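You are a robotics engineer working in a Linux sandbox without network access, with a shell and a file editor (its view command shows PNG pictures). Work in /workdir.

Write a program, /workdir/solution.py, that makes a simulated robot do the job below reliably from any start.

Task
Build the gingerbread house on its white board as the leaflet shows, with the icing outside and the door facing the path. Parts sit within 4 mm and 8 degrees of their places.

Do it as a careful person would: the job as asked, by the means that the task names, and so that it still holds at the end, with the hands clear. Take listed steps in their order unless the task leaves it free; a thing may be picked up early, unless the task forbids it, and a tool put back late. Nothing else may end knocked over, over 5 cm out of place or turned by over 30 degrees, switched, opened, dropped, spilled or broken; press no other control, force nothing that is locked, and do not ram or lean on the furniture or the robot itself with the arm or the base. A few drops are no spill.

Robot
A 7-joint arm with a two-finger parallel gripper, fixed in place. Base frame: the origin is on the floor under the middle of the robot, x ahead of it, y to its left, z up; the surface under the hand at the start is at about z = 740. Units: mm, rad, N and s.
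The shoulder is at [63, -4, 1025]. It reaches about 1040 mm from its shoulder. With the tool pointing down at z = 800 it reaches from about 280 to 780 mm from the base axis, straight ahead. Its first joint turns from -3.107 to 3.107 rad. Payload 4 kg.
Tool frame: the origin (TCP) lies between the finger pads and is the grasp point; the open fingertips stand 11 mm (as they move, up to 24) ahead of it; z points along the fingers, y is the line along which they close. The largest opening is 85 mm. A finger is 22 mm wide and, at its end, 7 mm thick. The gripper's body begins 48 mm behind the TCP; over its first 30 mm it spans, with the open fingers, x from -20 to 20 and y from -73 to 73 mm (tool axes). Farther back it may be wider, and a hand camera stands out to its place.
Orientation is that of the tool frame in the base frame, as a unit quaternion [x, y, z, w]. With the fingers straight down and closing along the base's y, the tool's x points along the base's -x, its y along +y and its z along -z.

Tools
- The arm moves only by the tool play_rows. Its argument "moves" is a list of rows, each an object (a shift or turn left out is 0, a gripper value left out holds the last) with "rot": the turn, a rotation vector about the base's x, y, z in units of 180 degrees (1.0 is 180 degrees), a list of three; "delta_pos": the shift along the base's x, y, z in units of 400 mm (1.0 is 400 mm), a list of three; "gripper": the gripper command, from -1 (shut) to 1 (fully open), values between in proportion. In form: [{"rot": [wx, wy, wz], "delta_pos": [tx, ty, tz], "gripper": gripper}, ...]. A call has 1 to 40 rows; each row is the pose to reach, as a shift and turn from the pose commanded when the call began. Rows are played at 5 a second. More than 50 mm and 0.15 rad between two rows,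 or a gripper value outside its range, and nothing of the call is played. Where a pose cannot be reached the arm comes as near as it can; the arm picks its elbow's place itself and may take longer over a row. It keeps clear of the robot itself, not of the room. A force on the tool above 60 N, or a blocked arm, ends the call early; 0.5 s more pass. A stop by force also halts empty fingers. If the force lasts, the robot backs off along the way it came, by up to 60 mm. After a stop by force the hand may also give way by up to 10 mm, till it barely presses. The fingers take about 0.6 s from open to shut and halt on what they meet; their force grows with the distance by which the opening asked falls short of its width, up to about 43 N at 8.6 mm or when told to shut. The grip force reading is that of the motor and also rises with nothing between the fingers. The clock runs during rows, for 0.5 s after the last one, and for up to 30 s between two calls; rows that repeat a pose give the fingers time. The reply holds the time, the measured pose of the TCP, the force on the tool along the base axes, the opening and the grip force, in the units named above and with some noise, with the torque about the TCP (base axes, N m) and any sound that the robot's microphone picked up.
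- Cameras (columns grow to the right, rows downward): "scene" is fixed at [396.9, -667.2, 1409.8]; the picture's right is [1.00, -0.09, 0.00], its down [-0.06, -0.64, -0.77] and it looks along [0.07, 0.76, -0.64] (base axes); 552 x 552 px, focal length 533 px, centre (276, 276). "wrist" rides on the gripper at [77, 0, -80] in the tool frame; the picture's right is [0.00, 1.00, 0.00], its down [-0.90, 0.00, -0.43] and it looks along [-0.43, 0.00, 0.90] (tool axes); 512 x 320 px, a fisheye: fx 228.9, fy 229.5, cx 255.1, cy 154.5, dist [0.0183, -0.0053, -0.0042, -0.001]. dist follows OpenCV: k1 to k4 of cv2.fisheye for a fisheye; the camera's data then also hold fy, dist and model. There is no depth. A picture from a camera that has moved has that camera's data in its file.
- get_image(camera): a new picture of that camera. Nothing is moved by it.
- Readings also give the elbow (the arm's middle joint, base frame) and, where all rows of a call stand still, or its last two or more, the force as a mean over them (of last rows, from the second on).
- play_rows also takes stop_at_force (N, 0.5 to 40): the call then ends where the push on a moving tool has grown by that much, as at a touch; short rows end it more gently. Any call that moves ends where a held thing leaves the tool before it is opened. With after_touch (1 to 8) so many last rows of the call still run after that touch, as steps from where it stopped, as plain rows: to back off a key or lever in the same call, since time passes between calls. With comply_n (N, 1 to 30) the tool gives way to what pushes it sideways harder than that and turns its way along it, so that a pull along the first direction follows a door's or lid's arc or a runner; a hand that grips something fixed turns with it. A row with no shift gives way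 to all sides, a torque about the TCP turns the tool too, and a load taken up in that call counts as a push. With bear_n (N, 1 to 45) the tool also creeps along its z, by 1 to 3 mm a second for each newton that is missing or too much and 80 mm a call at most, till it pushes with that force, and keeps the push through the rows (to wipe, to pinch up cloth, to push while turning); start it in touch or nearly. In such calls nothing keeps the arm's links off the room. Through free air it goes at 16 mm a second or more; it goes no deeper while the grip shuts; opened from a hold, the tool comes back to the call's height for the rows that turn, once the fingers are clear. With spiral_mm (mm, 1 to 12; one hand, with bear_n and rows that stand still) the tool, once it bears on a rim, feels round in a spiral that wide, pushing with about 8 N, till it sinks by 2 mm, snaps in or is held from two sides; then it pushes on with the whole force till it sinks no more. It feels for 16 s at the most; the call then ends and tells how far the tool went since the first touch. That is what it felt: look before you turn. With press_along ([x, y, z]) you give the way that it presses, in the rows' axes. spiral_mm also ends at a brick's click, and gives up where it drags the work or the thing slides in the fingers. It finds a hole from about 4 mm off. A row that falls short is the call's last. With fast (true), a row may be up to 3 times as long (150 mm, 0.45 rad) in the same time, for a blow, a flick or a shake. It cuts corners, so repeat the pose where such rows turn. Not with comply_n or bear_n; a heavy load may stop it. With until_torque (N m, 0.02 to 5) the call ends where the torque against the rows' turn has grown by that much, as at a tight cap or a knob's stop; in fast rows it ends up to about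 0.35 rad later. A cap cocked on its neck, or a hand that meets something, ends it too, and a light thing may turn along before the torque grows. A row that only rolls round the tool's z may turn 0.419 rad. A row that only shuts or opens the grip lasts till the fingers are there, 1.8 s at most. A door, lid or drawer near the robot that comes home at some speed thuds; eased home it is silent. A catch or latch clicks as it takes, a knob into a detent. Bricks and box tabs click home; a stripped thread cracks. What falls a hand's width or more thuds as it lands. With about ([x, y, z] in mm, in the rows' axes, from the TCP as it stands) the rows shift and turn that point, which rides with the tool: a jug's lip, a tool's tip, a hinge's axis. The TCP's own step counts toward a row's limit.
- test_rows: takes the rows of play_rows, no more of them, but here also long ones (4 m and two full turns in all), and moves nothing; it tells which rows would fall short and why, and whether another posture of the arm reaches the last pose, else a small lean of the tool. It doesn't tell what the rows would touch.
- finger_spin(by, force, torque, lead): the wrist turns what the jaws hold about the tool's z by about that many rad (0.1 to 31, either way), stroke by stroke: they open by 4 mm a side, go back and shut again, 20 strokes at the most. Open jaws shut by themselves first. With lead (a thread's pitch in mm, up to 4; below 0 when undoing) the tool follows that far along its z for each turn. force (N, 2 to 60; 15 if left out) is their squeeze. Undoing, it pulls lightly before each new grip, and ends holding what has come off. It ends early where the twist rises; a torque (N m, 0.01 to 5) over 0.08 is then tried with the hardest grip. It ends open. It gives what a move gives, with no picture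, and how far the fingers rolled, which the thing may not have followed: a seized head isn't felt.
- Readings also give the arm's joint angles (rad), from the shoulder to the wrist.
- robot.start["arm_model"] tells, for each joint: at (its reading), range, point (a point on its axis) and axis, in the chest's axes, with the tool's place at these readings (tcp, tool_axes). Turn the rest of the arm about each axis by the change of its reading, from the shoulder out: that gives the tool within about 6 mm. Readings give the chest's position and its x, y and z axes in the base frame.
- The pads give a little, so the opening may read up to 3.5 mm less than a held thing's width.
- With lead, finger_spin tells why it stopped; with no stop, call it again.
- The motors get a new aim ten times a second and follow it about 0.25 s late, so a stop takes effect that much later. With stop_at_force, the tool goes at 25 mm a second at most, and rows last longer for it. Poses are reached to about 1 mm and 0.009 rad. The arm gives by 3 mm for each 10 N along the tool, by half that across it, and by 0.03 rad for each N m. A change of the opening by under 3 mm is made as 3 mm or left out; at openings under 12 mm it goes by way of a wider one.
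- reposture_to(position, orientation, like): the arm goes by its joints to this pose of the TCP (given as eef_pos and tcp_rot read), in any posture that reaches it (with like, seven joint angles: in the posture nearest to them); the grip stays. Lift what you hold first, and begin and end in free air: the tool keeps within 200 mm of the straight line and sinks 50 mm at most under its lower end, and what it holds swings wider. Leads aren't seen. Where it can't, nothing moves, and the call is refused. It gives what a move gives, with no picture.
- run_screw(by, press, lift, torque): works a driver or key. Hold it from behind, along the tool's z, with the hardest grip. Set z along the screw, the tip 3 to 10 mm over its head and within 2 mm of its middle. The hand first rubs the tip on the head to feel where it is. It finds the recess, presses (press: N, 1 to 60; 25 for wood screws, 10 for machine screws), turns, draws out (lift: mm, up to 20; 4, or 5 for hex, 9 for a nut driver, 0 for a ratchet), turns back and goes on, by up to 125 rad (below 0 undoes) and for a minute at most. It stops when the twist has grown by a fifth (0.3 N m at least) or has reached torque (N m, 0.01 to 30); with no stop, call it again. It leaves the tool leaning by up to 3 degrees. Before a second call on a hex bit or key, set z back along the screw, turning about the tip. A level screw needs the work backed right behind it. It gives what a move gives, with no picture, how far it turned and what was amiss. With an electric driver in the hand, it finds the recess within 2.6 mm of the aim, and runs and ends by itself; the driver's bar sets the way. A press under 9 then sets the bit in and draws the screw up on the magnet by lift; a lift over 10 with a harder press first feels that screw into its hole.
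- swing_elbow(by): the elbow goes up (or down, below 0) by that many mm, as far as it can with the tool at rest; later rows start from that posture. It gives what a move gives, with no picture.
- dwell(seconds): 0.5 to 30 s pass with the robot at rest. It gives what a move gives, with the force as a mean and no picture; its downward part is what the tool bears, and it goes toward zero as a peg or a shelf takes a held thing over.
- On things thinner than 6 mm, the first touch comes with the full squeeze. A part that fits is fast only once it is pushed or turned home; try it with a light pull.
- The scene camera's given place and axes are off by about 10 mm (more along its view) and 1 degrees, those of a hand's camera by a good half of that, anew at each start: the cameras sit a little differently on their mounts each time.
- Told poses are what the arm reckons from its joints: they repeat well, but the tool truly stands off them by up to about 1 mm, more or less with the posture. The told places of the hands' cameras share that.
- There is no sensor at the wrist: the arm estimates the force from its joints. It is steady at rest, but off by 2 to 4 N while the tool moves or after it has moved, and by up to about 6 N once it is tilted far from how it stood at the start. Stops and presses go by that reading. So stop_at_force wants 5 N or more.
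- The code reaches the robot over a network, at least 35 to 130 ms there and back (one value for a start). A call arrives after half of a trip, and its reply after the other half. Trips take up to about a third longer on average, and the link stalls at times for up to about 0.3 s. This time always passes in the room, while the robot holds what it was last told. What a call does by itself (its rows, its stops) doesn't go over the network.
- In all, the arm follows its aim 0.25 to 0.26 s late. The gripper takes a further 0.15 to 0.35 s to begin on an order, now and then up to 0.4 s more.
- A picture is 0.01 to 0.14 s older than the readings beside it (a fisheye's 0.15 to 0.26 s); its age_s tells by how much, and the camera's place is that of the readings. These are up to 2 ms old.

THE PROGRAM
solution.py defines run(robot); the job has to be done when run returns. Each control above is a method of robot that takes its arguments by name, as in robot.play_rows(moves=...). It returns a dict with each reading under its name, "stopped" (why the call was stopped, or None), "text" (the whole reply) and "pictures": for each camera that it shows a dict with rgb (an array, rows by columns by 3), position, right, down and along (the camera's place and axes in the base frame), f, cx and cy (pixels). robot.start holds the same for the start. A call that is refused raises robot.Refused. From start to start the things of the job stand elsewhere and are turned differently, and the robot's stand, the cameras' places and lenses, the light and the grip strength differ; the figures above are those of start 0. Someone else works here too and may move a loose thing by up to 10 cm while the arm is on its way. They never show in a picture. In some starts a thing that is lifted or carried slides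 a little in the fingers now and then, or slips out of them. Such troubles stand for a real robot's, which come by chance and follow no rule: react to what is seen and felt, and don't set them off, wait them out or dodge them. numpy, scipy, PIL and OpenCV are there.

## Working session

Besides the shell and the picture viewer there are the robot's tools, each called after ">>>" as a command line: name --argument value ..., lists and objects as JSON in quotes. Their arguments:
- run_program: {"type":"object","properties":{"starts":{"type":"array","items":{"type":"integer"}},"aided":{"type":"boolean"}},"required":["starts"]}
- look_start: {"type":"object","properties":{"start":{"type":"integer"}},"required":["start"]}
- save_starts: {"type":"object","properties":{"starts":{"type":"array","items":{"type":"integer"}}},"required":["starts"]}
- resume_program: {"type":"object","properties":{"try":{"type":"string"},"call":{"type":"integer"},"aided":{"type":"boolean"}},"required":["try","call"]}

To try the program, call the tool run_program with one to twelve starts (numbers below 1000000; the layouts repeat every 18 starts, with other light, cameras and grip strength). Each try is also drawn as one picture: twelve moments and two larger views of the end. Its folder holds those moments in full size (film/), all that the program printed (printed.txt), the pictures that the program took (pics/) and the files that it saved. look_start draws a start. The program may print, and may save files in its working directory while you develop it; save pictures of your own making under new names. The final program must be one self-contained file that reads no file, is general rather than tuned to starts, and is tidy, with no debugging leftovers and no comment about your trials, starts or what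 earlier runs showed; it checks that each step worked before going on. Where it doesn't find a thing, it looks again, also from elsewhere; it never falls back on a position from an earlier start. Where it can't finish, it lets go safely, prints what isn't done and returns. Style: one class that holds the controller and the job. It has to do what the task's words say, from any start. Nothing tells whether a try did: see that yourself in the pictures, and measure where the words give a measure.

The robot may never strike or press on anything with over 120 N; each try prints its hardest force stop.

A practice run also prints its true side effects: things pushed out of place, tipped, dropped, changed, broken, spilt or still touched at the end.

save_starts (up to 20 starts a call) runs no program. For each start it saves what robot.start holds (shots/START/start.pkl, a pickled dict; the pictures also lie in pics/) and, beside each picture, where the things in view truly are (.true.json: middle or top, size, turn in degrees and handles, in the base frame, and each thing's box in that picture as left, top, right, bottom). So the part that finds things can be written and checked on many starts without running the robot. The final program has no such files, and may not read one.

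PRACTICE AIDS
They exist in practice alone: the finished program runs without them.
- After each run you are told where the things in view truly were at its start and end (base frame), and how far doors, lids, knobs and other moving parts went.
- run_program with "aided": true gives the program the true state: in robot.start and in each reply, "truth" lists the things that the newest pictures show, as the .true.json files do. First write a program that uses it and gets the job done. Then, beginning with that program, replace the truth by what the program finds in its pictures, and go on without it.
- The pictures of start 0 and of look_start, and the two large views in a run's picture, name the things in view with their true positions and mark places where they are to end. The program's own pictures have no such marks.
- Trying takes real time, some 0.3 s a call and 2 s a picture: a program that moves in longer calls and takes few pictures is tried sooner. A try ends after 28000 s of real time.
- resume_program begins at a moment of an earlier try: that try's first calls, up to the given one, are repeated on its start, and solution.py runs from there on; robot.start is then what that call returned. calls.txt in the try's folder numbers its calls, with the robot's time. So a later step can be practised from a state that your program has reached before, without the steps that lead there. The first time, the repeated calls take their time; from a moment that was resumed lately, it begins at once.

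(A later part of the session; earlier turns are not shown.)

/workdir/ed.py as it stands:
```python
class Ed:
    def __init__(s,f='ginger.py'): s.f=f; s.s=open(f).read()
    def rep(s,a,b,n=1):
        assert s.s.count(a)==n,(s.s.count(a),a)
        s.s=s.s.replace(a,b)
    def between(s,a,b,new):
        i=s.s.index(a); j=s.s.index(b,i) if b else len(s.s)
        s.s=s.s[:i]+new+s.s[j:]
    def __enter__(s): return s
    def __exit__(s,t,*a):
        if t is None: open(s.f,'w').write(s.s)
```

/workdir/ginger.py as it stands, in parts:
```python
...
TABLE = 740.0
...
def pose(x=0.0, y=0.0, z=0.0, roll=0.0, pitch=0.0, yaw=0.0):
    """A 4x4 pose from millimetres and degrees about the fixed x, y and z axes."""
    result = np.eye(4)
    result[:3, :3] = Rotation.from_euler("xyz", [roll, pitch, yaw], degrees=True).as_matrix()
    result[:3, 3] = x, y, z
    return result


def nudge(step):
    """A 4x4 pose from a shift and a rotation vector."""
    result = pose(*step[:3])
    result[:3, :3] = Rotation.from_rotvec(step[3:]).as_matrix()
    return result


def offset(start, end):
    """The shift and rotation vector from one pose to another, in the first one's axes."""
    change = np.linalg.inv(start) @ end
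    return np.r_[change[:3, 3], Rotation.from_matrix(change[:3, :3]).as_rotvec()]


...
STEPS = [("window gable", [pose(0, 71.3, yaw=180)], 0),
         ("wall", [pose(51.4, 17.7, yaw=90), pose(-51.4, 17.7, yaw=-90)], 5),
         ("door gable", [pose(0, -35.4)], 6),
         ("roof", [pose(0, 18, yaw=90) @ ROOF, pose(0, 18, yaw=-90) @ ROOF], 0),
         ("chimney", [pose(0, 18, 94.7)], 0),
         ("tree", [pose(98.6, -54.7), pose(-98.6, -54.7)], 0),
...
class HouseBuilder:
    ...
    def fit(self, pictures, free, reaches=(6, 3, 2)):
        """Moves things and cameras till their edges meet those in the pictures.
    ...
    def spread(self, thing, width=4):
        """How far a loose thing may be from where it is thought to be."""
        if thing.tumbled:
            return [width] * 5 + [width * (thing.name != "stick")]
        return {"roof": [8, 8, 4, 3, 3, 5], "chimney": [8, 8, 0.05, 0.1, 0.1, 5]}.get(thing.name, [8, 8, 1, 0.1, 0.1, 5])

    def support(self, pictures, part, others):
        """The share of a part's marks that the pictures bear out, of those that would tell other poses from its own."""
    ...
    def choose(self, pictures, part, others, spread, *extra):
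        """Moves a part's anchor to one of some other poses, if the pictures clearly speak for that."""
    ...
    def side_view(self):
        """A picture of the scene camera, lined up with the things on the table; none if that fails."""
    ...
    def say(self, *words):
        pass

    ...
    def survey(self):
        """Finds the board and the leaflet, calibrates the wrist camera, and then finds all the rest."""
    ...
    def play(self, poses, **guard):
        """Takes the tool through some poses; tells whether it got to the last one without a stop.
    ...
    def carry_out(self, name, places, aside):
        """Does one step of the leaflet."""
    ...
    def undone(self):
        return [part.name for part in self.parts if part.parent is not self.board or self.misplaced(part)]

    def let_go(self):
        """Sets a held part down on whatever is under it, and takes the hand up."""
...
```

```bash
cd /workdir; awk '/carry window gable/{c++} c>=1' runs/022_start25/dev.txt | cut -c1-170 | sed -n '12,45p'; echo ....;  awk '/carry door gable/{c++} c>=1' runs/022_start31/dev.txt | cut -c1-170 | grep -v "side\|track" | sed -n '1,50p'
```

```text
#9 c23 t=55 take wrist real=65 q=[ 0.4  1.1 -0.4  0.6  0.2  1.4  1. ]
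     TRUTH window gable [663.0, 362.0, 834.0] -89.0 0 mine-true [-0.1 -1.2  0.3]
   side 0.21 [ 0.83  1.88 -5.73  0.07 -0.01 -0.01]
   side 0.91 [  4.53   3.23 -12.06  -1.66  -0.53   0.48]
   choose window gable [0.83] False [-0.08  0.07 -0.48  0.    0.16  0.25]
#11 c26 t=62 approach wrist real=77 q=[ 0.4  0.4 -0.   1.5  0.1  1.1 -0.6]
     TRUTH window gable [547.0, 193.0, 930.0] 173.0 0 mine-true [-1.8 -1.7  5.2]
   track board 1.00 0.64 [ 0.18  0.36  0.31 -0.03 -0.01  0.09]
   side 0.85 [  5.7    3.82 -12.23  -1.63  -0.59   0.52]
   choose window gable [0.8] False [ 0.34 -2.   -5.22 -0.93 -0.32 -0.49]
#13 c29 t=65 approach wrist real=83 q=[ 0.4  0.5  0.   1.7  0.1  0.8 -0.7]
     TRUTH window gable [546.0, 195.0, 840.0] 172.0 2 mine-true [-0.6 -2.1  5.9]
   track board 1.00 0.66 [ 0.07 -0.13 -0.14 -0.14  0.07 -0.07]
   side 0.85 [  5.05   3.86 -11.97  -1.63  -0.56   0.5 ]
   choose window gable [0.76] False [ 0.17 -2.31 -4.85 -0.94 -0.36 -0.83]
#15 c33 t=68 put wrist real=89 q=[ 0.4  0.6 -0.   1.7  0.2  0.7 -0.7]
     TRUTH window gable [546.0, 193.0, 818.0] 172.0 1 mine-true [ 0.1 -1.3  5.4]
   track board 1.00 0.64 [ 0.28  0.29 -0.76 -0.07  0.04 -0.04]
   side 0.86 [  4.54   4.14 -11.6   -1.62  -0.54   0.49]
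   choose window gable [0.63] False [-0.13 -1.92 -4.74 -0.83 -0.25 -0.74]
   entry window gable [ 0.04  1.01 13.92 -0.28  0.   -0.03]
   short stopped in row 9: the force on the tool changed by as much as was asked; the commanded pose now lies on the row's line, as far along as the tool got [ 0.7 -4.8  
#17 c37 t=72 sink wrist real=97 q=[ 0.4  0.6 -0.   1.7  0.2  0.7 -0.7]
     TRUTH window gable [547.0, 194.0, 811.0] 172.0 1 mine-true [-0.4 -1.   5.1]
   track board 0.99 0.67 [-0.31 -0.14  0.57 -0.1   0.01  0.03]
   side 0.86 [  4.66   3.83 -11.82  -1.63  -0.54   0.49]
   choose window gable [0.77] False [-0.92 -0.57 -5.73 -0.21  0.2  -0.28]
   sunk window gable [-0.59  0.1   6.76  0.33  0.26 -0.12] [ 0.7 -4.8  0.4]
   short stopped in row 6: the force on the tool changed by as much as was asked; the commanded pose now lies on the row's line, as far along as the tool got [ 2.4 -4.1 -
#19 c41 t=78 sink wrist real=107 q=[ 0.4  0.6 -0.   1.7  0.2  0.7 -0.7]
     TRUTH window gable [546.0, 194.0, 811.0] 173.0 0 mine-true [-0.5 -0.9  5.6]
   track board 0.99 0.66 [ 0.19  0.24  0.11 -0.12  0.01  0.  ]
   side 0.87 [  4.54   3.93 -11.75  -1.63  -0.53   0.49]
   choose window gable [0.74] False [-0.31 -0.58 -5.56 -0.24 -0.13 -0.24]
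....
   carry door gable 2.81 [  0.  -0. 102. 180.   0.  -0.]
#51 c108 t=191 approach wrist real=244 q=[ 1.1  0.9  1.   1.1 -0.7  1.5 -1.8]
#52 c110 t=193 approach wrist real=246 q=[ 1.1  0.9  1.   1.1 -0.8  1.4 -1.7]
   choose door gable [0.66] False [ 0.28  0.27 -0.06  0.26  0.07  0.22]
#53 c113 t=197 reach wrist real=249 q=[ 1.1  1.   1.   1.2 -0.8  1.3 -1.7]
   gripped door gable 6.80 34.30 [ 0.78  0.26 -1.08  0.18  0.16  0.03]
#54 c115 t=200 grip wrist real=253 q=[ 1.1  1.   1.   1.2 -0.8  1.3 -1.7]
     TRUTH door gable [534.0, 366.0, 807.0] -88.0 0 mine-true [-0.3 -1.9  1.4]
#55 c117 t=201 take wrist real=257 q=[ 1.1  1.   1.   1.2 -0.8  1.4 -1.7]
     TRUTH door gable [535.0, 366.0, 834.0] -88.0 1 mine-true [-0.2 -1.7  1.9]
   choose door gable [0.73] False [-1.7   0.37 -1.39  0.13 -0.08 -0.41]
#57 c120 t=209 approach wrist real=268 q=[ 0.5  0.6  0.8  1.2 -0.4  1.5 -0. ]
     TRUTH door gable [578.0, 82.0, 959.0] -10.0 0 mine-true [0.1 0.1 6.6]
   choose door gable [0.73] False [-1.35 -2.17 -7.28 -0.45 -0.37  2.25]
#59 c123 t=212 approach wrist real=274 q=[ 0.6  0.7  0.7  1.5 -0.5  1.1  0.1]
     TRUTH door gable [577.0, 81.0, 838.0] -9.0 1 mine-true [1.2 0.2 7. ]
   choose door gable [0.7] False [-1.12 -1.13 -6.93 -0.02 -0.63  1.56]
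#61 c127 t=217 put wrist real=281 q=[ 0.6  0.8  0.7  1.5 -0.5  1.1  0.1]
     TRUTH door gable [579.0, 87.0, 819.0] -10.0 0 mine-true [1. 1. 5.]
   choose door gable [0.65] False [-1.27 -1.39 -6.46 -0.21 -0.35  1.61]
   entry door gable [ 0.53 -0.14 16.92 -0.27  0.12 -0.07]
   short stopped in row 9: the force on the tool changed by as much as was asked; the commanded pose now lies on the row's line, as far along as the tool got [ 0.8 -0.8  
#63 c131 t=221 sink wrist real=289 q=[ 0.5  0.8  0.7  1.5 -0.5  1.1  0.1]
     TRUTH door gable [579.0, 87.0, 811.0] -9.0 0 mine-true [1.2 0.9 8.6]
   choose wall [0.28 0.3  0.27 0.27 0.25] False [ 1.25  0.03 -3.12  0.58 -2.31  0.14]
   choose door gable [0.61] False [-1.84 -1.89 -6.48 -0.49  0.06  1.74]
   sunk door gable [ 0.42 -0.01  9.29  0.08  0.61  0.33] [ 0.8 -0.8  1.4]
   short stopped in row 7: the force on the tool changed by as much as was asked; the commanded pose now lies on the row's line, as far along as the tool got [ 1.3 -1.1  
#65 c135 t=228 sink wrist real=299 q=[ 0.6  0.7  0.7  1.5 -0.5  1.1  0.1]
     TRUTH door gable [579.0, 88.0, 811.0] -9.0 0 mine-true [ 1.8 -0.1  8.7]
   choose wall [0.28 0.25 0.29 0.27 0.28] False [-2.71 -0.36  1.    1.27  1.41  0.04]
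   choose door gable [0.65] False [-3.06 -1.12 -6.53  0.01  0.81  1.65]
   sunk door gable [ 2.17  0.04  5.47 -0.07 -0.78  0.02] [ 1.3 -1.1  0.8]
   short stopped in row 5: the force on the tool changed by as much as was asked; the commanded pose now lies on the row's line, as far along as the tool got [ 0.7 -1.1  
#67 c139 t=234 sink wrist real=310 q=[ 0.6  0.8  0.7  1.5 -0.5  1.1  0.1]
     TRUTH door gable [579.0, 88.0, 811.0] -9.0 0 mine-true [ 1.5 -0.1  4.8]
   choose wall [0.28 0.28 0.29 0.29 0.19] False [-1.11 -0.37  2.91  1.43 -0.95 -0.06]
   choose door gable [0.65] False [-2.04 -1.25 -6.59 -0.2   0.25  1.5 ]
   sunk door gable [ 0.72 -0.09  8.58 -0.    0.01  0.19] [ 0.7 -1.1  2.1]
#69 c143 t=239 approach wrist real=316 q=[ 0.6  0.7  0.7  1.5 -0.5  1.1  0.1]
     TRUTH door gable [578.0, 83.0, 837.0] -10.0 0 mine-true [0.8 0.2 8.3]
   choose door gable [0.71] False [-1.92 -1.41 -6.75 -0.15  0.01  1.91]
#71 c147 t=243 put wrist real=322 q=[ 0.5  0.7  0.7  1.5 -0.5  1.1  0.1]
     TRUTH door gable [577.0, 88.0, 820.0] -9.0 0 mine-true [1.1 0.5 4.7]
   choose wall [0.31 0.31 0.3  0.16 0.3 ] False [ 1.52  0.13 -3.13  0.85 -1.58  0.19]
   choose door gable [0.68] False [-1.82 -1.48 -6.63 -0.19  0.12  1.77]
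   entry door gable [-1.74 -0.59 17.35 -0.13  0.32  0.22]
   short stopped in row 9: the force on the tool changed by as much as was asked; the commanded pose now lies on the row's line, as far along as the tool got [-1.4 -0.8  
#73 c151 t=248 sink wrist real=331 q=[ 0.5  0.8  0.7  1.5 -0.5  1.1  0.1]
     TRUTH door gable [579.0, 88.0, 811.0] -10.0 0 mine-true [1.2 0.5 8.5]
```

```bash
cd /workdir; python - <<'E'
import re,glob,numpy as np
rows=[]
for f in sorted(glob.glob('runs/022_*/dev.txt')):
    tr=None; side=False
    for l in open(f):
        w=l.split()
        if not w: continue
        if l[0]=='#': tr={}; tag=l.split()[3]; idx=w[0]; side=False
        if w[0]=='TRUTH':
            m=re.match(r'\s*TRUTH ([a-z ]+) \[.*mine-true \[(.*)\]',l); tr[m[1]]=[float(x) for x in m[2].split()]
        if w[0]=='side': side=float(w[1])>0.62
        if w[0]=='choose' and tag in('take','approach','put','sink') and side:
            m=re.match(r'\s*choose ([a-z ]+) \[(.*?)\] (\w+) \[(.*)\]',l)
            if m[1] in tr:
                sh=[float(x) for x in m[2].split()]; o=[float(x) for x in m[4].split()]
                rows.append((f[14:16],idx,m[1],len(sh),np.nanmax(sh) if not np.isnan(sh).all() else 0,m[3],o,tr[m[1]]))
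print(len(rows))
for r in rows:
    if r[5]=='False' and (abs(r[6][2])>2.5 or abs(r[7][2])>3.5) and r[2]!='roof' and not (r[0] in('25','31') and 'gable' in r[2]): print(*r[:4],'%.2f'%r[4],np.round(r[6],1),r[7])
E
```

```text
552
19 #23 wall 1 0.83 [0.6 0.6 2.8 0.6 0.1 0.1] [0.2, 0.0, -4.4]
19 #25 wall 1 0.80 [ 0.1 -0.1  3.4  0.6 -0.2 -0.6] [-0.6, -0.5, -1.9]
19 #27 wall 1 0.78 [-0.4  0.3  3.2  0.9 -0.3 -0.5] [-1.3, -1.1, -3.4]
19 #29 wall 1 0.73 [-0.5  1.   2.7  0.9 -0.3  0.3] [-1.6, -0.5, -3.3]
19 #110 tree 1 0.60 [-1.4  0.2 -0.2  0.1 -0.2  0.4] [-1.1, -0.8, 7.6]
20 #50 wall 1 0.76 [ 0.8 -0.7  1.7 -0.4 -0.2  0.2] [-1.8, -1.1, -3.8]
20 #64 door gable 6 0.64 [-0.3  0.  -4.9  0.2 -0.1 -0.3] [-0.2, -1.3, 3.7]
20 #66 door gable 6 0.65 [ 1.2 -1.1 -5.1 -0.5 -0.9 -0.6] [-0.7, -0.1, 3.0]
20 #68 door gable 1 0.61 [ 0.5 -1.5 -3.2 -0.6 -0.7 -0.7] [0.2, -1.0, 3.0]
20 #108 chimney 1 0.70 [ 0.4 -0.  -2.9 -0.6  0.  -1.9] [-1.2, 0.5, 2.8]
20 #110 chimney 1 0.80 [ 1.  -0.2 -2.9 -0.4 -0.6 -1. ] [-0.3, -0.0, 2.0]
20 #134 tree 1 0.67 [ 0.6 -1.1 -3.3  0.2 -0.   0.8] [-0.7, -0.5, 4.0]
20 #136 tree 1 0.75 [-0.4 -0.6 -3.3 -0.2  0.5 -0. ] [-0.5, -0.5, 3.0]
20 #138 tree 1 0.74 [-0.6 -0.5 -3.1  0.   1.1 -0.2] [-0.4, -0.8, 3.6]
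20 #140 tree 1 0.74 [-0.7 -0.5 -3.2 -0.7  1.  -0. ] [-0.1, -0.5, 3.2]
20 #142 tree 1 0.76 [-0.4 -0.8 -3.1 -0.8  0.6 -0.2] [0.1, -0.9, 3.1]
25 #86 wall 1 0.79 [ 0.3  0.4 -2.8  0.2  0.   0.3] [-0.3, -1.6, 3.0]
25 #88 wall 1 0.75 [ 0.6  0.3 -3.2  0.2  0.   0.2] [-0.5, -0.6, 1.2]
25 #98 wall 1 0.66 [-6.7  0.5 -4.  -0.   6.4  0.4] [-0.1, 3.1, 6.1]
25 #190 tree 1 0.75 [-1.8 -0.1 -0.2  0.2  1.  -0.2] [1.0, -0.9, 5.0]
26 #25 wall 6 0.51 [-0.2 -0.6 -4.2  0.1  0.3 -0.6] [-0.8, 0.3, 2.7]
26 #29 wall 1 0.61 [ 0.1  0.1 -2.   0.  -0.2  0.2] [-1.5, 0.7, 4.8]
27 #27 wall 1 0.74 [ 0.8 -0.2 -3.8 -0.3 -0.4  0.2] [-0.9, -0.4, 6.0]
27 #29 wall 1 0.70 [ 0.8 -0.1 -3.3 -0.3 -1.3  0.2] [-0.8, -0.0, 2.6]
27 #31 wall 1 0.67 [ 0.8 -0.8 -3.3 -1.  -1.8  0.4] [-0.2, -0.0, 4.7]
27 #33 wall 1 0.69 [ 0.7 -1.  -3.3 -1.1 -1.8  0.4] [-0.1, -0.5, 3.9]
27 #35 wall 1 0.70 [ 0.6 -0.8 -2.9 -1.1 -1.5  0.5] [-0.4, -0.3, 3.9]
27 #112 chimney 1 0.84 [ 0.  -0.2  2.7  0.4 -0.3 -0.2] [-1.4, 0.1, 4.3]
27 #114 chimney 1 0.87 [ 0.2 -0.   2.5  0.6 -0.2  0.1] [-1.2, -0.3, 4.2]
27 #116 chimney 1 0.84 [ 0.   0.1  2.4  0.7  0.  -0.2] [-1.1, -0.2, 4.2]
27 #118 chimney 1 0.85 [-0.1  0.1  2.6  0.7  0.3  0. ] [-0.7, -0.5, 4.6]
27 #120 chimney 1 0.81 [0.1 0.1 2.6 0.7 0.7 0.2] [-0.3, -0.5, 4.3]
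31 #176 tree 6 0.63 [-1.8 -0.  -4.5  1.1 -3.2 -0.4] [-0.2, 0.1, 0.8]
36 #23 wall 6 0.47 [ 2.1 -0.  -0.9  0.   0.2  0.1] [-0.0, -0.3, -5.8]
36 #25 wall 1 0.81 [ 0.8  0.   3.6  0.3 -0.8  0.2] [-0.2, -0.8, -2.4]
36 #27 wall 1 0.83 [ 0.5  0.2  4.   0.4 -0.1  0.3] [0.5, -1.5, -3.8]
36 #29 wall 1 0.78 [ 0.2  0.2  3.4  0.4 -1.2  0.2] [-0.1, -1.0, -4.6]
36 #107 tree 6 0.58 [ 1.9 -0.1 -2.8 -0.   1.4 -0. ] [-0.5, -0.9, 1.8]
37 #27 wall 1 0.68 [ 1.   0.   4.7 -0.1 -0.3 -0.9] [0.4, -0.3, -2.6]
37 #29 wall 1 0.68 [ 0.8  0.7  3.4 -0.2  0.3  0.1] [-0.0, 0.2, -2.8]
```

```bash
cd /workdir; cat > e4.py <<'E'
from ed import Ed
with Ed() as e:
    e.between("    def spread(self, thing, width=4):","    def support(",'''    def spread(self, thing):
        """How far a loose thing may be from where it is thought to be: it gets moved along what it rests on."""
        if thing.tumbled:
            up = np.abs(thing.local[2, :3])
            return np.r_[0.5 + 6 * np.sqrt(1.001 - up ** 2), 0.2 + 5 * up]
        return SPREADS.get(thing.name, [8, 8, 1, 0.1, 0.1, 5])

''')
    e.rep('''SURE = {''','''SPREADS = {"roof": [8, 8, 4, 3, 3, 5], "chimney": [8, 8, 0.05, 0.1, 0.1, 5]}
SURE = {''')
    e.rep("[(part, self.spread(part, 8))]","[(part, 8 * freedom)]")
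    e.rep("[(part, self.spread(part, 12))]","[(part, 12 * freedom)]")
    e.rep('''        trials = []
        for picture in pictures:
            others, guesses''','''        trials, freedom = [], np.r_[np.ones(5), part.name != "stick"]
        for picture in pictures:
            others, guesses''')
    # crept anchors
    e.rep('''        self.say("choose", part, [trial[0] for trial in trials], moved,''','''        moved |= part.parent is self.hand and share > 0.55 and np.linalg.norm(offset(part.anchor, local)[[0, 2]]) > 2.5
        self.say("choose", part, [trial[0] for trial in trials], moved,''')
    e.rep('''            self.choose([self.picture] + self.side_view(), part, slides, spread + 0.5 * (spread > 0), pinch)
''','''            before = np.linalg.inv(pads) @ part.anchor
            self.choose([self.picture] + self.side_view(), part, slides, spread + 0.5 * (spread > 0), pinch)
            slide = offset(pads, part.anchor @ np.linalg.inv(before))
            part.local = part.anchor = pads @ nudge(slide * (1 if part.name == "roof" else FLAT_SLIDE)) @ before
''')
    e.rep('''ASTRAY = [2, 0, 2, 0, 3, 0]
''','''ASTRAY = [2, 0, 2, 0, 3, 0]
FLAT_SLIDE = np.array([1, 0, 1, 0, 1, 0])
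''')
    e.rep('''("roof", "stick") else [1, 0, 1, 0, 1, 0]''','''("roof", "stick") else FLAT_SLIDE''')
    e.rep('''slack=[1.5, 1.5, 1.5, 3, 3, 3 * (part.name != "stick")], rim=True)''','''slack=[0.8] * 5 + [0.8 * (part.name != "stick")], rim=True)''')
    # level holders
    e.rep('''        share = self.fit([picture, *side], [(thing, self.spread(thing))], (8, 4, 2))[0]
''','''        if thing not in self.parts:
            thing.local = levelled(thing.local, (thing.local[2, 3] + TABLE + thing.height) / 2)
        share = self.fit([picture, *side], [(thing, self.spread(thing))], (8, 4, 2))[0]
''')
    e.rep('''            self.board.local = pose(*middle, TABLE + self.board.height,
                                    yaw=np.degrees(np.arctan2(self.board.local[1, 0], self.board.local[0, 0])))
''','''            self.board.local = levelled(self.board.local, TABLE + self.board.height)
''')
    e.rep('''def resting(body''','''def levelled(frame, height):
    return pose(*frame[:2, 3], height, yaw=np.degrees(np.arctan2(frame[1, 0], frame[0, 0])))


def resting(body''')
    # retry offsets
    e.rep('''        """Brings a held part home into a seat; tells whether it is there."""
        for _ in range(4):
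''','''        """Brings a held part home into a seat, aiming a little to either side if need be; tells whether it is there."""
        for seat in [seat @ pose(y=side * part.play[1]) for side in (0, 1.5, -1.5, 0)]:
''')
E
python e4.py; python -c "import ginger"; grep -n "not in self.parts\| in self.parts\| in stack\|not in left_out" ginger.py | head -20
```

```text
509:        return next((part for part in self.parts if part.parent is self.hand), None)
520:            if self.where(thing) is not None and thing.parent is not self.hand and thing not in left_out])
799:        if thing not in self.parts:
910:            group = [other for other in stack if other is thing or not self.track(picture, other)] if thing in stack else []
1206:        kind = [other for other in self.parts if other.name == part.name]
1344:        handles = [other for other in self.parts
1422:            kind = [part for part in self.parts if part.name == name]
1435:        for part in self.parts:
1446:        return [part.name for part in self.parts if part.parent is not self.board or self.misplaced(part)]
```

```bash
cd /workdir; sed -i 's/if thing not in self.parts:/if thing.name not in KINDS:/' ginger.py; cat > hook.py <<'E'
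b.survey()
for step in STEPS:
    if step[0] in b.cfg['steps']:
        try: b.carry_out(*step)
        except RuntimeError as r:
            print('Stopped:',r); b.let_go()
print('Not done:',[n for n in b.undone() if n in b.cfg['steps']])
E
echo '{"kinds":["tree","stick"],"steps":["tree","stick"],"side":0}' > sabotage.json
```

```text
(no output)
```

>>> run_program --starts '[1,2,3,4]' --aided true

```text
start 1: the program ran to its end; ended at 506 s after 220 calls; force stops 0; side effects: none; picture: runs/024_start1/film.png
truly, at the start (base frame, mm): slotted house board middle [508.0, 170.0, 750.0], turned 103.0 degrees; gingerbread window gable middle [663.0, 454.0, 807.0], turned -84.0 degrees; gingerbread door gable middle [603.0, 448.0, 807.0], turned -84.0 degrees; gingerbread wall middle [544.0, 441.0, 783.0], turned -84.0 degrees; gingerbread roof middle [584.0, -200.0, 768.0], turned 86.0 degrees; gingerbread fir tree middle [420.0, 471.0, 784.0], turned -84.0 degrees; peppermint stick middle [669.0, -60.0, 781.0], turned -87.0 degrees; gingerbread wall middle [484.0, 435.0, 783.0], turned -84.0 degrees; gingerbread roof middle [439.0, -169.0, 768.0], turned -165.0 degrees; gingerbread fir tree middle [429.0, 387.0, 784.0], turned -84.0 degrees; peppermint stick middle [675.0, -180.0, 781.0], turned -87.0 degrees; gingerbread chimney middle [815.0, -86.0, 767.0], turned -42.0 degrees; roof rack middle [547.0, -127.0, 748.0], turned -87.0 degrees
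truly, at the end (base frame, mm): slotted house board middle [508.0, 170.0, 750.0], turned 103.0 degrees; gingerbread window gable middle [663.0, 454.0, 807.0], turned -84.0 degrees; gingerbread door gable middle [604.0, 448.0, 807.0], turned -84.0 degrees; gingerbread wall middle [544.0, 441.0, 783.0], turned -84.0 degrees; gingerbread roof middle [584.0, -200.0, 768.0], turned 86.0 degrees; gingerbread fir tree middle [421.0, 471.0, 784.0], turned -84.0 degrees; peppermint stick middle [669.0, -60.0, 781.0], turned -85.0 degrees; gingerbread wall middle [484.0, 435.0, 783.0], turned -84.0 degrees; gingerbread roof middle [439.0, -169.0, 768.0], turned -165.0 degrees; gingerbread fir tree middle [429.0, 388.0, 784.0], turned -85.0 degrees; peppermint stick middle [578.0, 223.0, 785.0], turned -48.0 degrees; wall rack middle [544.0, 441.0, 748.0], turned -84.0 degrees; leaflet middle [891.0, 215.0, 873.0], turned -86.0 degrees; roof rack middle [547.0, -127.0, 748.0], turned -87.0 degrees
Stopped: the arm can't take the tree to its place Not done: ['tree', 'tree']

start 2: the program ran to its end; ended at 401 s after 145 calls; force stops 0; side effects: none; picture: runs/024_start2/film.png
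truly, at the start (base frame, mm): slotted house board middle [604.0, 119.0, 750.0], turned -74.0 degrees; gingerbread window gable middle [613.0, 439.0, 807.0], turned -76.0 degrees; gingerbread door gable middle [555.0, 425.0, 807.0], turned -76.0 degrees; gingerbread wall middle [497.0, 410.0, 783.0], turned -76.0 degrees; gingerbread roof middle [552.0, -197.0, 768.0], turned 78.0 degrees; gingerbread fir tree middle [370.0, 422.0, 784.0], turned -76.0 degrees; peppermint stick middle [642.0, -143.0, 781.0], turned -88.0 degrees; gingerbread wall middle [439.0, 396.0, 783.0], turned -76.0 degrees; gingerbread roof middle [374.0, -163.0, 768.0], turned -103.0 degrees; gingerbread fir tree middle [391.0, 341.0, 784.0], turned -76.0 degrees; peppermint stick middle [646.0, -263.0, 781.0], turned -88.0 degrees; gingerbread chimney middle [706.0, -93.0, 767.0], turned -179.0 degrees; wall rack middle [497.0, 410.0, 748.0], turned -76.0 degrees
truly, at the end (base frame, mm): slotted house board middle [604.0, 119.0, 750.0], turned -74.0 degrees; gingerbread window gable middle [614.0, 439.0, 807.0], turned -76.0 degrees; gingerbread door gable middle [556.0, 425.0, 807.0], turned -76.0 degrees; gingerbread wall middle [497.0, 410.0, 783.0], turned -76.0 degrees; gingerbread roof middle [552.0, -197.0, 768.0], turned 78.0 degrees; gingerbread fir tree middle [371.0, 423.0, 784.0], turned -76.0 degrees; peppermint stick middle [642.0, -144.0, 781.0], turned -84.0 degrees; gingerbread wall middle [439.0, 396.0, 783.0], turned -76.0 degrees; gingerbread roof middle [374.0, -163.0, 768.0], turned -103.0 degrees; gingerbread fir tree middle [391.0, 341.0, 784.0], turned -76.0 degrees; peppermint stick middle [646.0, -263.0, 781.0], turned -88.0 degrees; gingerbread chimney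 middle [706.0, -93.0, 767.0], turned -179.0 degrees; leaflet middle [859.0, 131.0, 873.0], turned -90.0 degrees; wall rack middle [497.0, 410.0, 748.0], turned -76.0 degrees
Stopped: the arm can't take the tree to its place Stopped: the arm can't take the stick to its place Not done: ['tree', 'tree', 'stick']

start 3: the program ran to its end; ended at 595 s after 227 calls; force stops 0; side effects: none; picture: runs/024_start3/film.png
truly, at the start (base frame, mm): slotted house board middle [647.0, 104.0, 750.0], turned 93.0 degrees; gingerbread window gable middle [719.0, 418.0, 807.0], turned -83.0 degrees; gingerbread door gable middle [659.0, 411.0, 807.0], turned -83.0 degrees; gingerbread wall middle [600.0, 403.0, 783.0], turned -83.0 degrees; gingerbread roof middle [627.0, -164.0, 768.0], turned -95.0 degrees; gingerbread fir tree middle [475.0, 430.0, 784.0], turned -83.0 degrees; peppermint stick middle [717.0, -111.0, 781.0], turned -95.0 degrees; gingerbread wall middle [540.0, 395.0, 783.0], turned -83.0 degrees; gingerbread roof middle [476.0, -152.0, 768.0], turned 150.0 degrees; gingerbread fir tree middle [486.0, 346.0, 784.0], turned -83.0 degrees; peppermint stick middle [707.0, -231.0, 781.0], turned -95.0 degrees; gingerbread chimney middle [784.0, -106.0, 767.0], turned -81.0 degrees; roof rack middle [587.0, -161.0, 748.0], turned -95.0 degrees
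truly, at the end (base frame, mm): slotted house board middle [647.0, 104.0, 750.0], turned 93.0 degrees; gingerbread window gable middle [719.0, 418.0, 807.0], turned -83.0 degrees; gingerbread door gable middle [659.0, 411.0, 807.0], turned -83.0 degrees; gingerbread wall middle [600.0, 403.0, 783.0], turned -83.0 degrees; gingerbread roof middle [627.0, -164.0, 768.0], turned -95.0 degrees; gingerbread fir tree middle [475.0, 430.0, 784.0], turned -83.0 degrees; peppermint stick middle [725.0, 143.0, 785.0], turned -70.0 degrees; gingerbread wall middle [540.0, 395.0, 783.0], turned -83.0 degrees; gingerbread roof middle [476.0, -152.0, 768.0], turned 150.0 degrees; gingerbread fir tree middle [486.0, 346.0, 784.0], turned -83.0 degrees; gingerbread chimney middle [784.0, -106.0, 767.0], turned -81.0 degrees; leaflet middle [959.0, 0.0, 873.0], turned -77.0 degrees; wall rack middle [600.0, 403.0, 748.0], turned -83.0 degrees; roof rack middle [587.0, -161.0, 748.0], turned -95.0 degrees
Stopped: the arm can't take the tree to its place Not done: ['tree', 'tree']

start 4: the program ran to its end; ended at 471 s after 178 calls; force stops 0; side effects: none; picture: runs/024_start4/film.png
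truly, at the start (base frame, mm): slotted house board middle [548.0, 51.0, 750.0], turned -100.0 degrees; gingerbread window gable middle [689.0, 382.0, 807.0], turned -82.0 degrees; gingerbread door gable middle [629.0, 373.0, 807.0], turned -82.0 degrees; gingerbread wall middle [570.0, 365.0, 783.0], turned -82.0 degrees; gingerbread roof middle [598.0, -236.0, 768.0], turned -91.0 degrees; gingerbread fir tree middle [445.0, 390.0, 784.0], turned -82.0 degrees; peppermint stick middle [684.0, -177.0, 781.0], turned -91.0 degrees; gingerbread wall middle [511.0, 356.0, 783.0], turned -82.0 degrees; gingerbread roof middle [441.0, -321.0, 768.0], turned -1.0 degrees; gingerbread fir tree middle [457.0, 306.0, 784.0], turned -82.0 degrees; peppermint stick middle [682.0, -297.0, 781.0], turned -91.0 degrees; gingerbread chimney middle [766.0, -111.0, 767.0], turned -83.0 degrees; wall rack middle [570.0, 365.0, 748.0], turned -82.0 degrees
truly, at the end (base frame, mm): slotted house board middle [548.0, 51.0, 750.0], turned -100.0 degrees; gingerbread window gable middle [689.0, 382.0, 807.0], turned -82.0 degrees; gingerbread door gable middle [629.0, 373.0, 807.0], turned -82.0 degrees; gingerbread roof middle [598.0, -236.0, 768.0], turned -91.0 degrees; gingerbread fir tree middle [445.0, 389.0, 784.0], turned -83.0 degrees; peppermint stick middle [496.0, 128.0, 767.0], turned -57.0 degrees; gingerbread wall middle [511.0, 356.0, 783.0], turned -82.0 degrees; gingerbread roof middle [441.0, -321.0, 768.0], turned -1.0 degrees; gingerbread fir tree middle [457.0, 306.0, 784.0], turned -82.0 degrees; peppermint stick middle [682.0, -297.0, 781.0], turned -91.0 degrees; gingerbread chimney middle [766.0, -111.0, 767.0], turned -83.0 degrees; roof rack middle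 [558.0, -235.0, 748.0], turned -91.0 degrees
Stopped: the arm can't take the tree to its place Stopped: the arm can't take the stick to its place Not done: ['tree', 'tree', 'stick']
```

```bash
cd /workdir; python ev.py 24 1 2 3 4 | grep -v "stopped in row\|search" | cut -c1-190; for s in 1 2 3 4; do echo $s; grep -A3 "rummage" runs/024_start$s/dev.txt | grep "TRUTH stick" | head; done
```

```text
===== runs/024_start1/dev.txt
#5 c13 t=39 survey          carry tree 3.55 
#10 c25 t=60 take           side 0.23 
                            SABOTAGE tree 0.00 53.23
#12 c33 t=81 approach       dropped tree
#13 c36 t=87 recover        present tree 0.05 0.37 [-0.2 -0.13 -0.03 0.69 -0.04 0. ]
#16 c42 t=104 rummage       track rack 0.27 0.07 [ 0.49 -0.89 0.45 -0.01 -0.06 0.48]
                            tumbled tree 0.60 0.57 [494.31 -42.3 739.61 -63.83 -59.25 63.45] [1.08 1.16 1.17 1.2 1.22 1.22]
                            carry tree 3.40 
#22 c54 t=148 take          side 0.38 
                            side 0.38 
                            SABOTAGE tree 0.00 74.38
                            TEXT 57 heard: thud
#24 c62 t=169 approach      dropped tree
#25 c65 t=174 recover       side 0.27 
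                            present tree 0.10 0.37 [-0.29 -0.3 -0.03 1.28 -0.05 -0.02]
#28 c71 t=191 rummage       track rack 0.20 0.05 [-0.38 -0.44 0.31 0.01 -0.04 0.14]
                            tumbled tree 0.84 0.40 [ 425.39 -87.16 719.57 51.97 7.91 -179.88] [1.12 1.12 1.15 1.15 1.21 1.24]
                           Stopped: the arm can't take the tree to its place
                            carry stick 0.02 
#34 c86 t=246 take          SABOTAGE stick 0.00 62.00
                            TEXT 89 heard: thud
#36 c93 t=258 approach      dropped stick
#37 c96 t=263 recover       present stick 0.03 0.59 [-0.02 0.02 -0. -0.09 -0.12 -0. ]
#40 c102 t=281 rummage      side 0.57 
                            side 0.57 
                            tumbled stick 0.54 0.90 [614.92 244.14 778.28 10.47 -17.23 148.72] [1.19 1.2 1.23 1.24 1.43 1.44]
#43 c108 t=308 rummage      side 0.29 
                            tumbled stick 0.34 1.00 [ 781.04 211.39 754.87 129.83 -4.62 -142.7 ] [1.27 1.27 1.3 1.32 1.33 1.34]
#46 c114 t=338 rummage      track tray 0.57 0.83 [0.91 0.85 0.85 0.05 0.05 0.07]
                            tumbled stick 0.86 0.87 [ 676.67 -184.96 746.94 -1.82 3.49 74.93] [1.67 1.71 1.75 1.76 1.77 1.78]
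                            carry stick 0.00 
#59 c136 t=376 put          relax [0.9 0.3 3.4] [-0.76 0.66 2.07 0.2 -0.04 -0.01]
#61 c143 t=385 release      carry stick 0.28 
#67 c156 t=402 take         SABOTAGE stick 0.00 66.28
                            TEXT 159 heard: thud
#69 c163 t=413 approach     dropped stick
#70 c166 t=418 recover      choose stick [0.11 0.11 0.42 0.18 0.11 0.09 0.13 0.13] True [ 2.04 -0.16 -1.5 11.69 4.81 0.23]
                            present stick 0.60 0.61 [ 2.06 -0.15 -1.51 11.59 5.18 0.27]
                            straighten stick [ 2.04 -0.16 -1.5 11.69 4.81 0.23] 0.48
#75 c177 t=434 grip         dropped stick
#76 c180 t=439 recover      present stick 0.17 0.55 [-0.02 0.01 -0. -0.07 -0.9 -0. ]
#79 c186 t=456 rummage      tumbled stick 0.97 0.95 [594.08 153.23 750.21 0.1 -1.41 59.93] [1.65 1.72 1.75 1.86 1.91 1.91]
                            carry stick 0.12 
#94 c211 t=495 put          relax [0.1 2.4 4. ] [-0.32 0.36 2.17 -0.14 -0.28 0.26]
#96 c218 t=504 release     Not done: ['tree', 'tree']
===== runs/024_start2/dev.txt
#5 c14 t=43 survey          carry tree 0.64 
#10 c27 t=71 take           side 0.56 
                            SABOTAGE tree 0.00 52.18
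#12 c34 t=82 approach       dropped tree
#13 c37 t=89 recover        present tree 0.08 0.33 [-0.05 -0.06 -0.02 0.29 0. -0. ]
#16 c43 t=106 rummage       tumbled tree 0.89 0.65 [422.59 403.33 736.45 50.69 -33.71 58.08] [1.18 1.19 1.25 1.28 1.34 1.54]
                            carry tree 0.84 
#22 c56 t=160 take          SABOTAGE tree 0.00 68.96
                            TEXT 59 heard: thud
#24 c63 t=171 approach      dropped tree
#25 c66 t=178 recover       track board 0.70 0.42 [-1.23 -0.52 0.99 -0.01 -0.05 -0.24]
                            present tree 0.09 0.33 [-0.06 0.1 0.01 -0.07 -0. -0.01]
#28 c72 t=194 rummage       tumbled tree 0.76 0.68 [450.78 360.11 770.56 147.81 12.78 -88.03] [1.16 1.18 1.22 1.26 1.28 1.44]
                           Stopped: the arm can't take the tree to its place
                            carry stick 0.10 
#34 c86 t=243 take          SABOTAGE stick 0.00 59.24
                            TEXT 89 heard: thud
#36 c93 t=256 approach      dropped stick
#37 c96 t=261 recover       present stick 0.31 0.57 [-0.07 -0.1 0.01 1.37 -1.13 -0. ]
#40 c102 t=279 rummage      track tray 0.53 0.02 [-1.3 -0.02 -0.59 -0. 0.07 -3.46]
                            tumbled stick 0.70 1.00 [467.74 144.03 773.25 38.97 1.1 -29.12] [1.5 1.5 1.58 1.59 1.61 1.7 ]
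                            carry stick 0.18 
#42 c105 t=298 approach     track tray 0.61 0.81 [-3.02 -1.21 -1.07 -0.01 0.08 -1.21]
#46 c114 t=307 take         SABOTAGE stick 0.00 74.78
                            TEXT 117 heard: thud
#48 c121 t=318 approach     dropped stick
#49 c124 t=323 recover      present stick 0.40 0.61 [ 0.15 0.07 -0.03 -0.09 1.74 0. ]
                            carry stick 3.99 
#51 c127 t=331 approach     track stick 0.52 0.63 [ 2.66 -2.03 3.09 -0.06 -1.92 0.05]
#53 c130 t=334 approach     track stick 0.22 0.61 [ 4.31 -3.12 0.02 -0.03 -1.86 -0.03]
#56 c136 t=357 rummage      track tray 0.94 0.05 [ 4.07 -0.75 -0.3 -0.02 -0.02 0.46]
                            tumbled stick 0.39 0.97 [ 351.14 -27.61 782.62 -167.88 8.37 -13.76] [1.26 1.28 1.35 1.36 1.38 1.4 ]
#59 c142 t=385 rummage      track rack 0.80 0.18 [ 4.16 4.13 0.08 -0.03 0.03 -1.55]
                            tumbled stick 0.61 0.82 [473.41 75.22 794.49 149.32 -14.28 83.08] [1.28 1.32 1.33 1.34 1.43 1.43]
                           Stopped: the arm can't take the stick to its place
                           Not done: ['tree', 'tree', 'stick']
===== runs/024_start3/dev.txt
#5 c14 t=42 survey          carry tree 3.64 
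#10 c27 t=72 take           side 0.17 
                            side 0.44 
                            SABOTAGE tree 0.00 54.43
                            TEXT 30 heard: thud
#12 c35 t=94 approach       dropped tree
#13 c38 t=99 recover        side 0.35 
                            present tree 0.11 0.37 [-0.1 0.03 -0.03 0.2 -0.02 -0. ]
#16 c44 t=117 rummage       tumbled tree 0.52 0.69 [ 733.82 109.42 758.03 125.06 -20.26 -155.33] [1.04 1.06 1.06 1.08 1.13 1.21]
#19 c50 t=162 rummage       tumbled tree 0.64 0.50 [ 685.32 -78.64 727.68 16.32 66.04 -168.99] [1.01 1.01 1.06 1.07 1.13 1.14]
#22 c56 t=208 rummage       tumbled tree 0.70 0.53 [ 518.91 -169.43 779.51 -175.17 18.95 -59.57] [1.03 1.05 1.13 1.22 1.24 1.28]
                            carry tree 3.83 
#28 c68 t=254 take          side 0.63 
                            SABOTAGE tree 0.00 60.13
                            TEXT 71 heard: thud
#30 c76 t=275 approach      dropped tree
#31 c79 t=280 recover       present tree 0.07 0.41 [-0.06 -0.2 0. 0.81 -0.01 0.03]
#34 c85 t=297 rummage       tumbled tree 0.80 0.46 [661.53 -88.76 741.91 -78.22 39.72 -76.22] [1.06 1.07 1.08 1.09 1.21 1.31]
                           Stopped: the arm can't take the tree to its place
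                            carry stick 1.66 
#40 c99 t=345 take          SABOTAGE stick 0.00 67.69
#42 c106 t=356 approach     dropped stick
#43 c109 t=361 recover      present stick 0.18 0.65 [-0.03 0.14 0.01 -2.03 -0.36 0. ]
#46 c115 t=380 rummage      tumbled stick 0.72 0.91 [762.37 -82.49 785.17 66.51 -10.13 -45.89] [1.51 1.52 1.53 1.56 1.58 1.63]
                            carry stick 2.07 
#55 c132 t=434 rummage      tumbled stick 0.86 0.92 [ 717.81 -114.14 746.99 -2.11 -0.35 -0. ] [1.75 1.75 1.75 1.75 1.77 1.82]
                            carry stick 2.04 
#70 c158 t=484 put          relax [0.4 0.1 4.7] [ 0.05 -0.62 2.46 0.09 -0.03 -0.01]
#72 c165 t=493 release      carry stick 6.15 
#78 c178 t=510 take         SABOTAGE stick 0.00 74.32
                            TEXT 181 heard: thud
#80 c185 t=522 approach     dropped stick
#81 c188 t=526 recover      present stick 0.12 0.65 [ 0.02 -0.04 -0. 0.72 0.3 -0. ]
#84 c194 t=547 rummage      track tray 0.50 0.06 [-1.35 1.7 -0.76 -0.02 -0.01 -0.28]
                            tumbled stick 0.97 0.96 [732.24 68.43 751.22 -1.97 -1.93 15.06] [1.69 1.74 1.74 1.75 1.86 1.97]
                            carry stick 5.71 
#101 c225 t=593 release    Not done: ['tree', 'tree']
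===== runs/024_start4/dev.txt
#5 c13 t=41 survey          carry tree 0.19 
#10 c25 t=62 take           side 0.43 
                            SABOTAGE tree 0.00 57.39
#12 c32 t=74 approach       dropped tree
#13 c35 t=79 recover        present tree 0.10 0.40 [-0.04 -0.69 -0.01 0.92 -0. -0.1 ]
#16 c41 t=96 rummage        tumbled tree 0.74 0.61 [457.05 310.35 767.38 164.96 -2.6 101.92] [1.11 1.2 1.22 1.29 1.33 1.35]
                            carry tree 0.02 
#21 c52 t=149 take          SABOTAGE tree 0.00 71.23
                            TEXT 55 heard: thud
#23 c59 t=160 approach      dropped tree
#24 c62 t=165 recover       present tree 0.10 0.40 [-0.04 -0.63 0. 1. -0. -0.09]
#27 c68 t=182 rummage       tumbled tree 0.71 0.70 [461.43 289.75 726.65 0.4 -29.2 -82.41] [1.06 1.08 1.12 1.16 1.25 1.41]
                           Stopped: the arm can't take the tree to its place
                            carry stick 0.01 
#33 c82 t=233 take          side 0.63 
                            SABOTAGE stick 0.00 63.62
#35 c89 t=245 approach      dropped stick
#36 c92 t=251 recover       present stick 0.01 0.64 [-0.02 0.02 -0. -0.07 -0.06 0. ]
#39 c98 t=271 rummage       tumbled stick 0.22 0.98 [509.62 133.98 776.65 121.31 -0.13 120.19] [1.11 1.14 1.14 1.19 1.2 1.2 ]
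#42 c104 t=299 rummage      track rack 0.61 0.68 [ 0.19 0.33 1.32 -0.08 -0.05 -0.26]
                            tumbled stick 0.40 0.89 [655.46 88.1 767.74 12.12 8.55 45.98] [1.17 1.18 1.25 1.28 1.29 1.29]
#45 c110 t=331 rummage      side 0.64 
                            tumbled stick 0.83 0.86 [ 690.11 -177.18 746.29 4.26 0.01 -75.44] [1.61 1.63 1.63 1.68 1.68 1.68]
                            carry stick 0.09 
#47 c114 t=355 approach     side 0.52 
                            side 0.52 
#49 c117 t=358 approach     side 0.29 
                            side 0.55 
#51 c121 t=362 reach        side 0.29 
                            side 0.61 
#54 c126 t=367 take         side 0.30 
                            side 0.57 
#56 c129 t=373 approach     side 0.40 
#60 c136 t=380 put          relax [0.5 0.6 8.2] [-0.84 -0.91 2.58 0.02 -0.41 0.27]
#62 c143 t=389 release      present stick 0.22 0.57 [ 0.1 -0.03 -0. 0.25 1.19 -0. ]
#64 c147 t=396 recover      present stick 0.25 0.62 [ 0.02 0.15 -0.03 -1.75 -0.9 -0. ]
#67 c153 t=414 rummage      track tray 0.67 0.06 [ 2.45 0.63 -0.76 0.03 0.16 0.42]
                            tumbled stick 0.93 0.90 [464.27 120.95 745.86 69.97 -7.05 119.1 ] [1.78 1.78 1.79 1.79 1.8 1.83]
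                            carry stick 5.11 
#73 c165 t=445 take         SABOTAGE stick 0.00 73.27
#75 c172 t=457 approach     dropped stick
#76 c175 t=463 recover      present stick 0.48 0.62 [ 0.07 -0.27 -0.07 4.22 1.04 -0.07]
                           Stopped: the arm can't take the stick to its place
                           Not done: ['tree', 'tree', 'stick']
1
     TRUTH stick [676.0, -180.0, 781.0] -89.0 0 mine-true [ -7.5 117.8   0.1]
     TRUTH stick [676.0, -180.0, 781.0] -89.0 0 mine-true [ -7.5 117.8   0.1]
     TRUTH stick [669.0, -60.0, 781.0] -87.0 0 mine-true [-2.3  4.1 -0.7]
     TRUTH stick [669.0, -60.0, 781.0] -87.0 0 mine-true [-2.3  4.1 -0.7]
     TRUTH stick [676.0, -180.0, 781.0] -89.0 0 mine-true [ -7.3 119.6  -0.7]
     TRUTH stick [676.0, -180.0, 781.0] -89.0 0 mine-true [ -7.3 119.6  -0.7]
     TRUTH stick [669.0, -60.0, 781.0] -85.0 0 mine-true [-74.9 212.8   2.2]
     TRUTH stick [669.0, -60.0, 781.0] -85.0 0 mine-true [-74.9 212.8   2.2]
2
     TRUTH stick [646.0, -263.0, 781.0] -88.0 0 mine-true [ -2.7 119.5   1. ]
     TRUTH stick [646.0, -263.0, 781.0] -88.0 0 mine-true [ -2.7 119.5   1. ]
     TRUTH stick [642.0, -144.0, 781.0] -84.0 0 mine-true [-104.4  204.7    4. ]
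     TRUTH stick [646.0, -263.0, 781.0] -88.0 0 mine-true [-108.4  323.7    4. ]
     TRUTH stick [642.0, -144.0, 781.0] -84.0 0 mine-true [-104.4  204.7    4. ]
     TRUTH stick [646.0, -263.0, 781.0] -88.0 0 mine-true [-108.4  323.7    4. ]
     TRUTH stick [642.0, -144.0, 781.0] -84.0 0 mine-true [-105.   205.2    4.3]
     TRUTH stick [646.0, -263.0, 781.0] -88.0 0 mine-true [-109.   324.2    4.3]
     TRUTH stick [642.0, -144.0, 781.0] -84.0 0 mine-true [-105.   205.2    4.3]
     TRUTH stick [646.0, -263.0, 781.0] -88.0 0 mine-true [-109.   324.2    4.3]
3
     TRUTH stick [717.0, -115.0, 781.0] -94.0 7 mine-true [  -9.5 -117.3    0.2]
     TRUTH stick [717.0, -115.0, 781.0] -94.0 7 mine-true [  -9.5 -117.3    0.2]
     TRUTH stick [717.0, -111.0, 781.0] -93.0 0 mine-true [  -7.6 -117.1    0.5]
     TRUTH stick [717.0, -111.0, 781.0] -93.0 0 mine-true [  -7.6 -117.1    0.5]
     TRUTH stick [707.0, -231.0, 781.0] -96.0 0 mine-true [ 21.4 302.6   5.1]
     TRUTH stick [707.0, -231.0, 781.0] -96.0 0 mine-true [ 21.4 302.6   5.1]
4
     TRUTH stick [684.0, -178.0, 781.0] -90.0 0 mine-true [  -0.7 -119.4   -0.2]
     TRUTH stick [684.0, -178.0, 781.0] -90.0 0 mine-true [  -0.7 -119.4   -0.2]
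     TRUTH stick [684.0, -178.0, 781.0] -90.0 0 mine-true [  -3.9 -119.1    1.1]
     TRUTH stick [684.0, -178.0, 781.0] -90.0 0 mine-true [  -3.9 -119.1    1.1]
     TRUTH stick [684.0, -178.0, 781.0] -90.0 0 mine-true [   7.1 -119.1    0.4]
     TRUTH stick [682.0, -297.0, 781.0] -91.0 0 mine-true [ 9.1 -0.1  0.4]
     TRUTH stick [684.0, -178.0, 781.0] -90.0 0 mine-true [   7.1 -119.1    0.4]
     TRUTH stick [682.0, -297.0, 781.0] -91.0 0 mine-true [ 9.1 -0.1  0.4]
     TRUTH stick [496.0, 128.0, 767.0] -57.0 86 mine-true [ 185.5 -427.3   15.6]
     TRUTH stick [496.0, 128.0, 767.0] -57.0 86 mine-true [ 185.5 -427.3   15.6]
```

```bash
cd /workdir; python - <<'E'
import re,glob,numpy as np
from collections import defaultdict
d=defaultdict(list)
for f in sorted(glob.glob('runs/02[1234]_*/dev.txt')):
    for l in open(f):
        m=re.match(r'\s*present ([a-z ]+) ([\d.]+) ([\d.]+)',l)
        if m: d[m[1]].append((float(m[2]),float(m[3]),f[5:8]+f[14:16]))
for k,v in d.items():
    v.sort(key=lambda x:x[0]+x[1])
    print(k,len(v),' '.join('%.2f/%.2f(%s)'%x for x in v[:24 if k in('stick','tree') else 7]), 'median',np.median([x[:2] for x in v],0), 'min like', sorted(x[1] for x in v if x[0]>.62)[:4])
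E
```

```text
window gable 38 0.11/0.40(02118) 0.79/0.75(02119) 0.86/0.81(02221) 0.83/0.85(02119) 0.86/0.84(02129) 0.94/0.77(02119) 0.83/0.89(02131) median [0.96  0.905] min like [0.75, 0.77, 0.79, 0.81]
wall 61 0.55/0.63(02119) 0.57/0.62(02119) 0.64/0.64(02119) 0.60/0.73(02119) 0.59/0.74(02119) 0.62/0.73(02119) 0.61/0.75(02119) median [0.9  0.87] min like [0.64, 0.69, 0.71, 0.72]
door gable 25 0.60/0.66(02127) 0.60/0.66(02227) 0.59/0.70(02129) 0.73/0.63(02122) 0.64/0.80(02135) 0.61/0.83(02230) 0.82/0.63(02220) median [0.69 0.85] min like [0.63, 0.63, 0.8, 0.8]
roof 54 0.09/0.23(02231) 0.12/0.32(02125) 0.06/0.42(02227) 0.20/0.34(02223) 0.24/0.43(02127) 0.20/0.50(02125) 0.72/0.83(02219) median [0.815 0.87 ] min like [0.82, 0.83, 0.83, 0.84]
chimney 23 0.33/0.34(02226) 0.76/0.76(02326) 0.72/0.95(02124) 0.94/0.73(02133) 0.86/0.88(02131) 0.76/0.98(02236) 0.79/0.96(02237) median [0.87 0.96] min like [0.73, 0.76, 0.88, 0.91]
tree 52 0.08/0.33(0242/) 0.05/0.37(0241/) 0.09/0.33(0242/) 0.10/0.37(0241/) 0.11/0.37(0243/) 0.07/0.41(0243/) 0.10/0.40(0244/) 0.10/0.40(0244/) 0.81/0.44(02232) 0.77/0.50(02219) 0.80/0.55(02119) 0.85/0.55(02326) 0.96/0.45(02129) 0.91/0.54(02221) 0.91/0.60(02220) 0.75/0.78(02119) 0.96/0.59(02236) 0.96/0.61(02237) 1.00/0.58(02118) 0.73/0.86(02128) 0.84/0.75(02231) 0.82/0.78(02219) 0.93/0.68(02122) 0.82/0.81(02221) median [0.92 0.7 ] min like [0.44, 0.45, 0.5, 0.54]
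stick 60 0.03/0.59(0241/) 0.01/0.64(0244/) 0.17/0.55(0241/) 0.12/0.65(0243/) 0.22/0.57(0244/) 0.18/0.65(0243/) 0.25/0.62(0244/) 0.31/0.57(0242/) 0.40/0.61(0242/) 0.48/0.62(0244/) 0.60/0.61(0241/) 0.59/0.71(02133) 0.49/0.85(02237) 0.54/0.87(02135) 0.59/0.85(02135) 0.55/0.90(02129) 0.75/0.71(02122) 0.84/0.62(02134) 0.63/0.86(02134) 0.58/0.91(02232) 0.82/0.68(02122) 0.60/0.93(02119) 0.63/0.90(02219) 0.64/0.91(02221) median [0.73  0.925] min like [0.62, 0.68, 0.71, 0.73]
```

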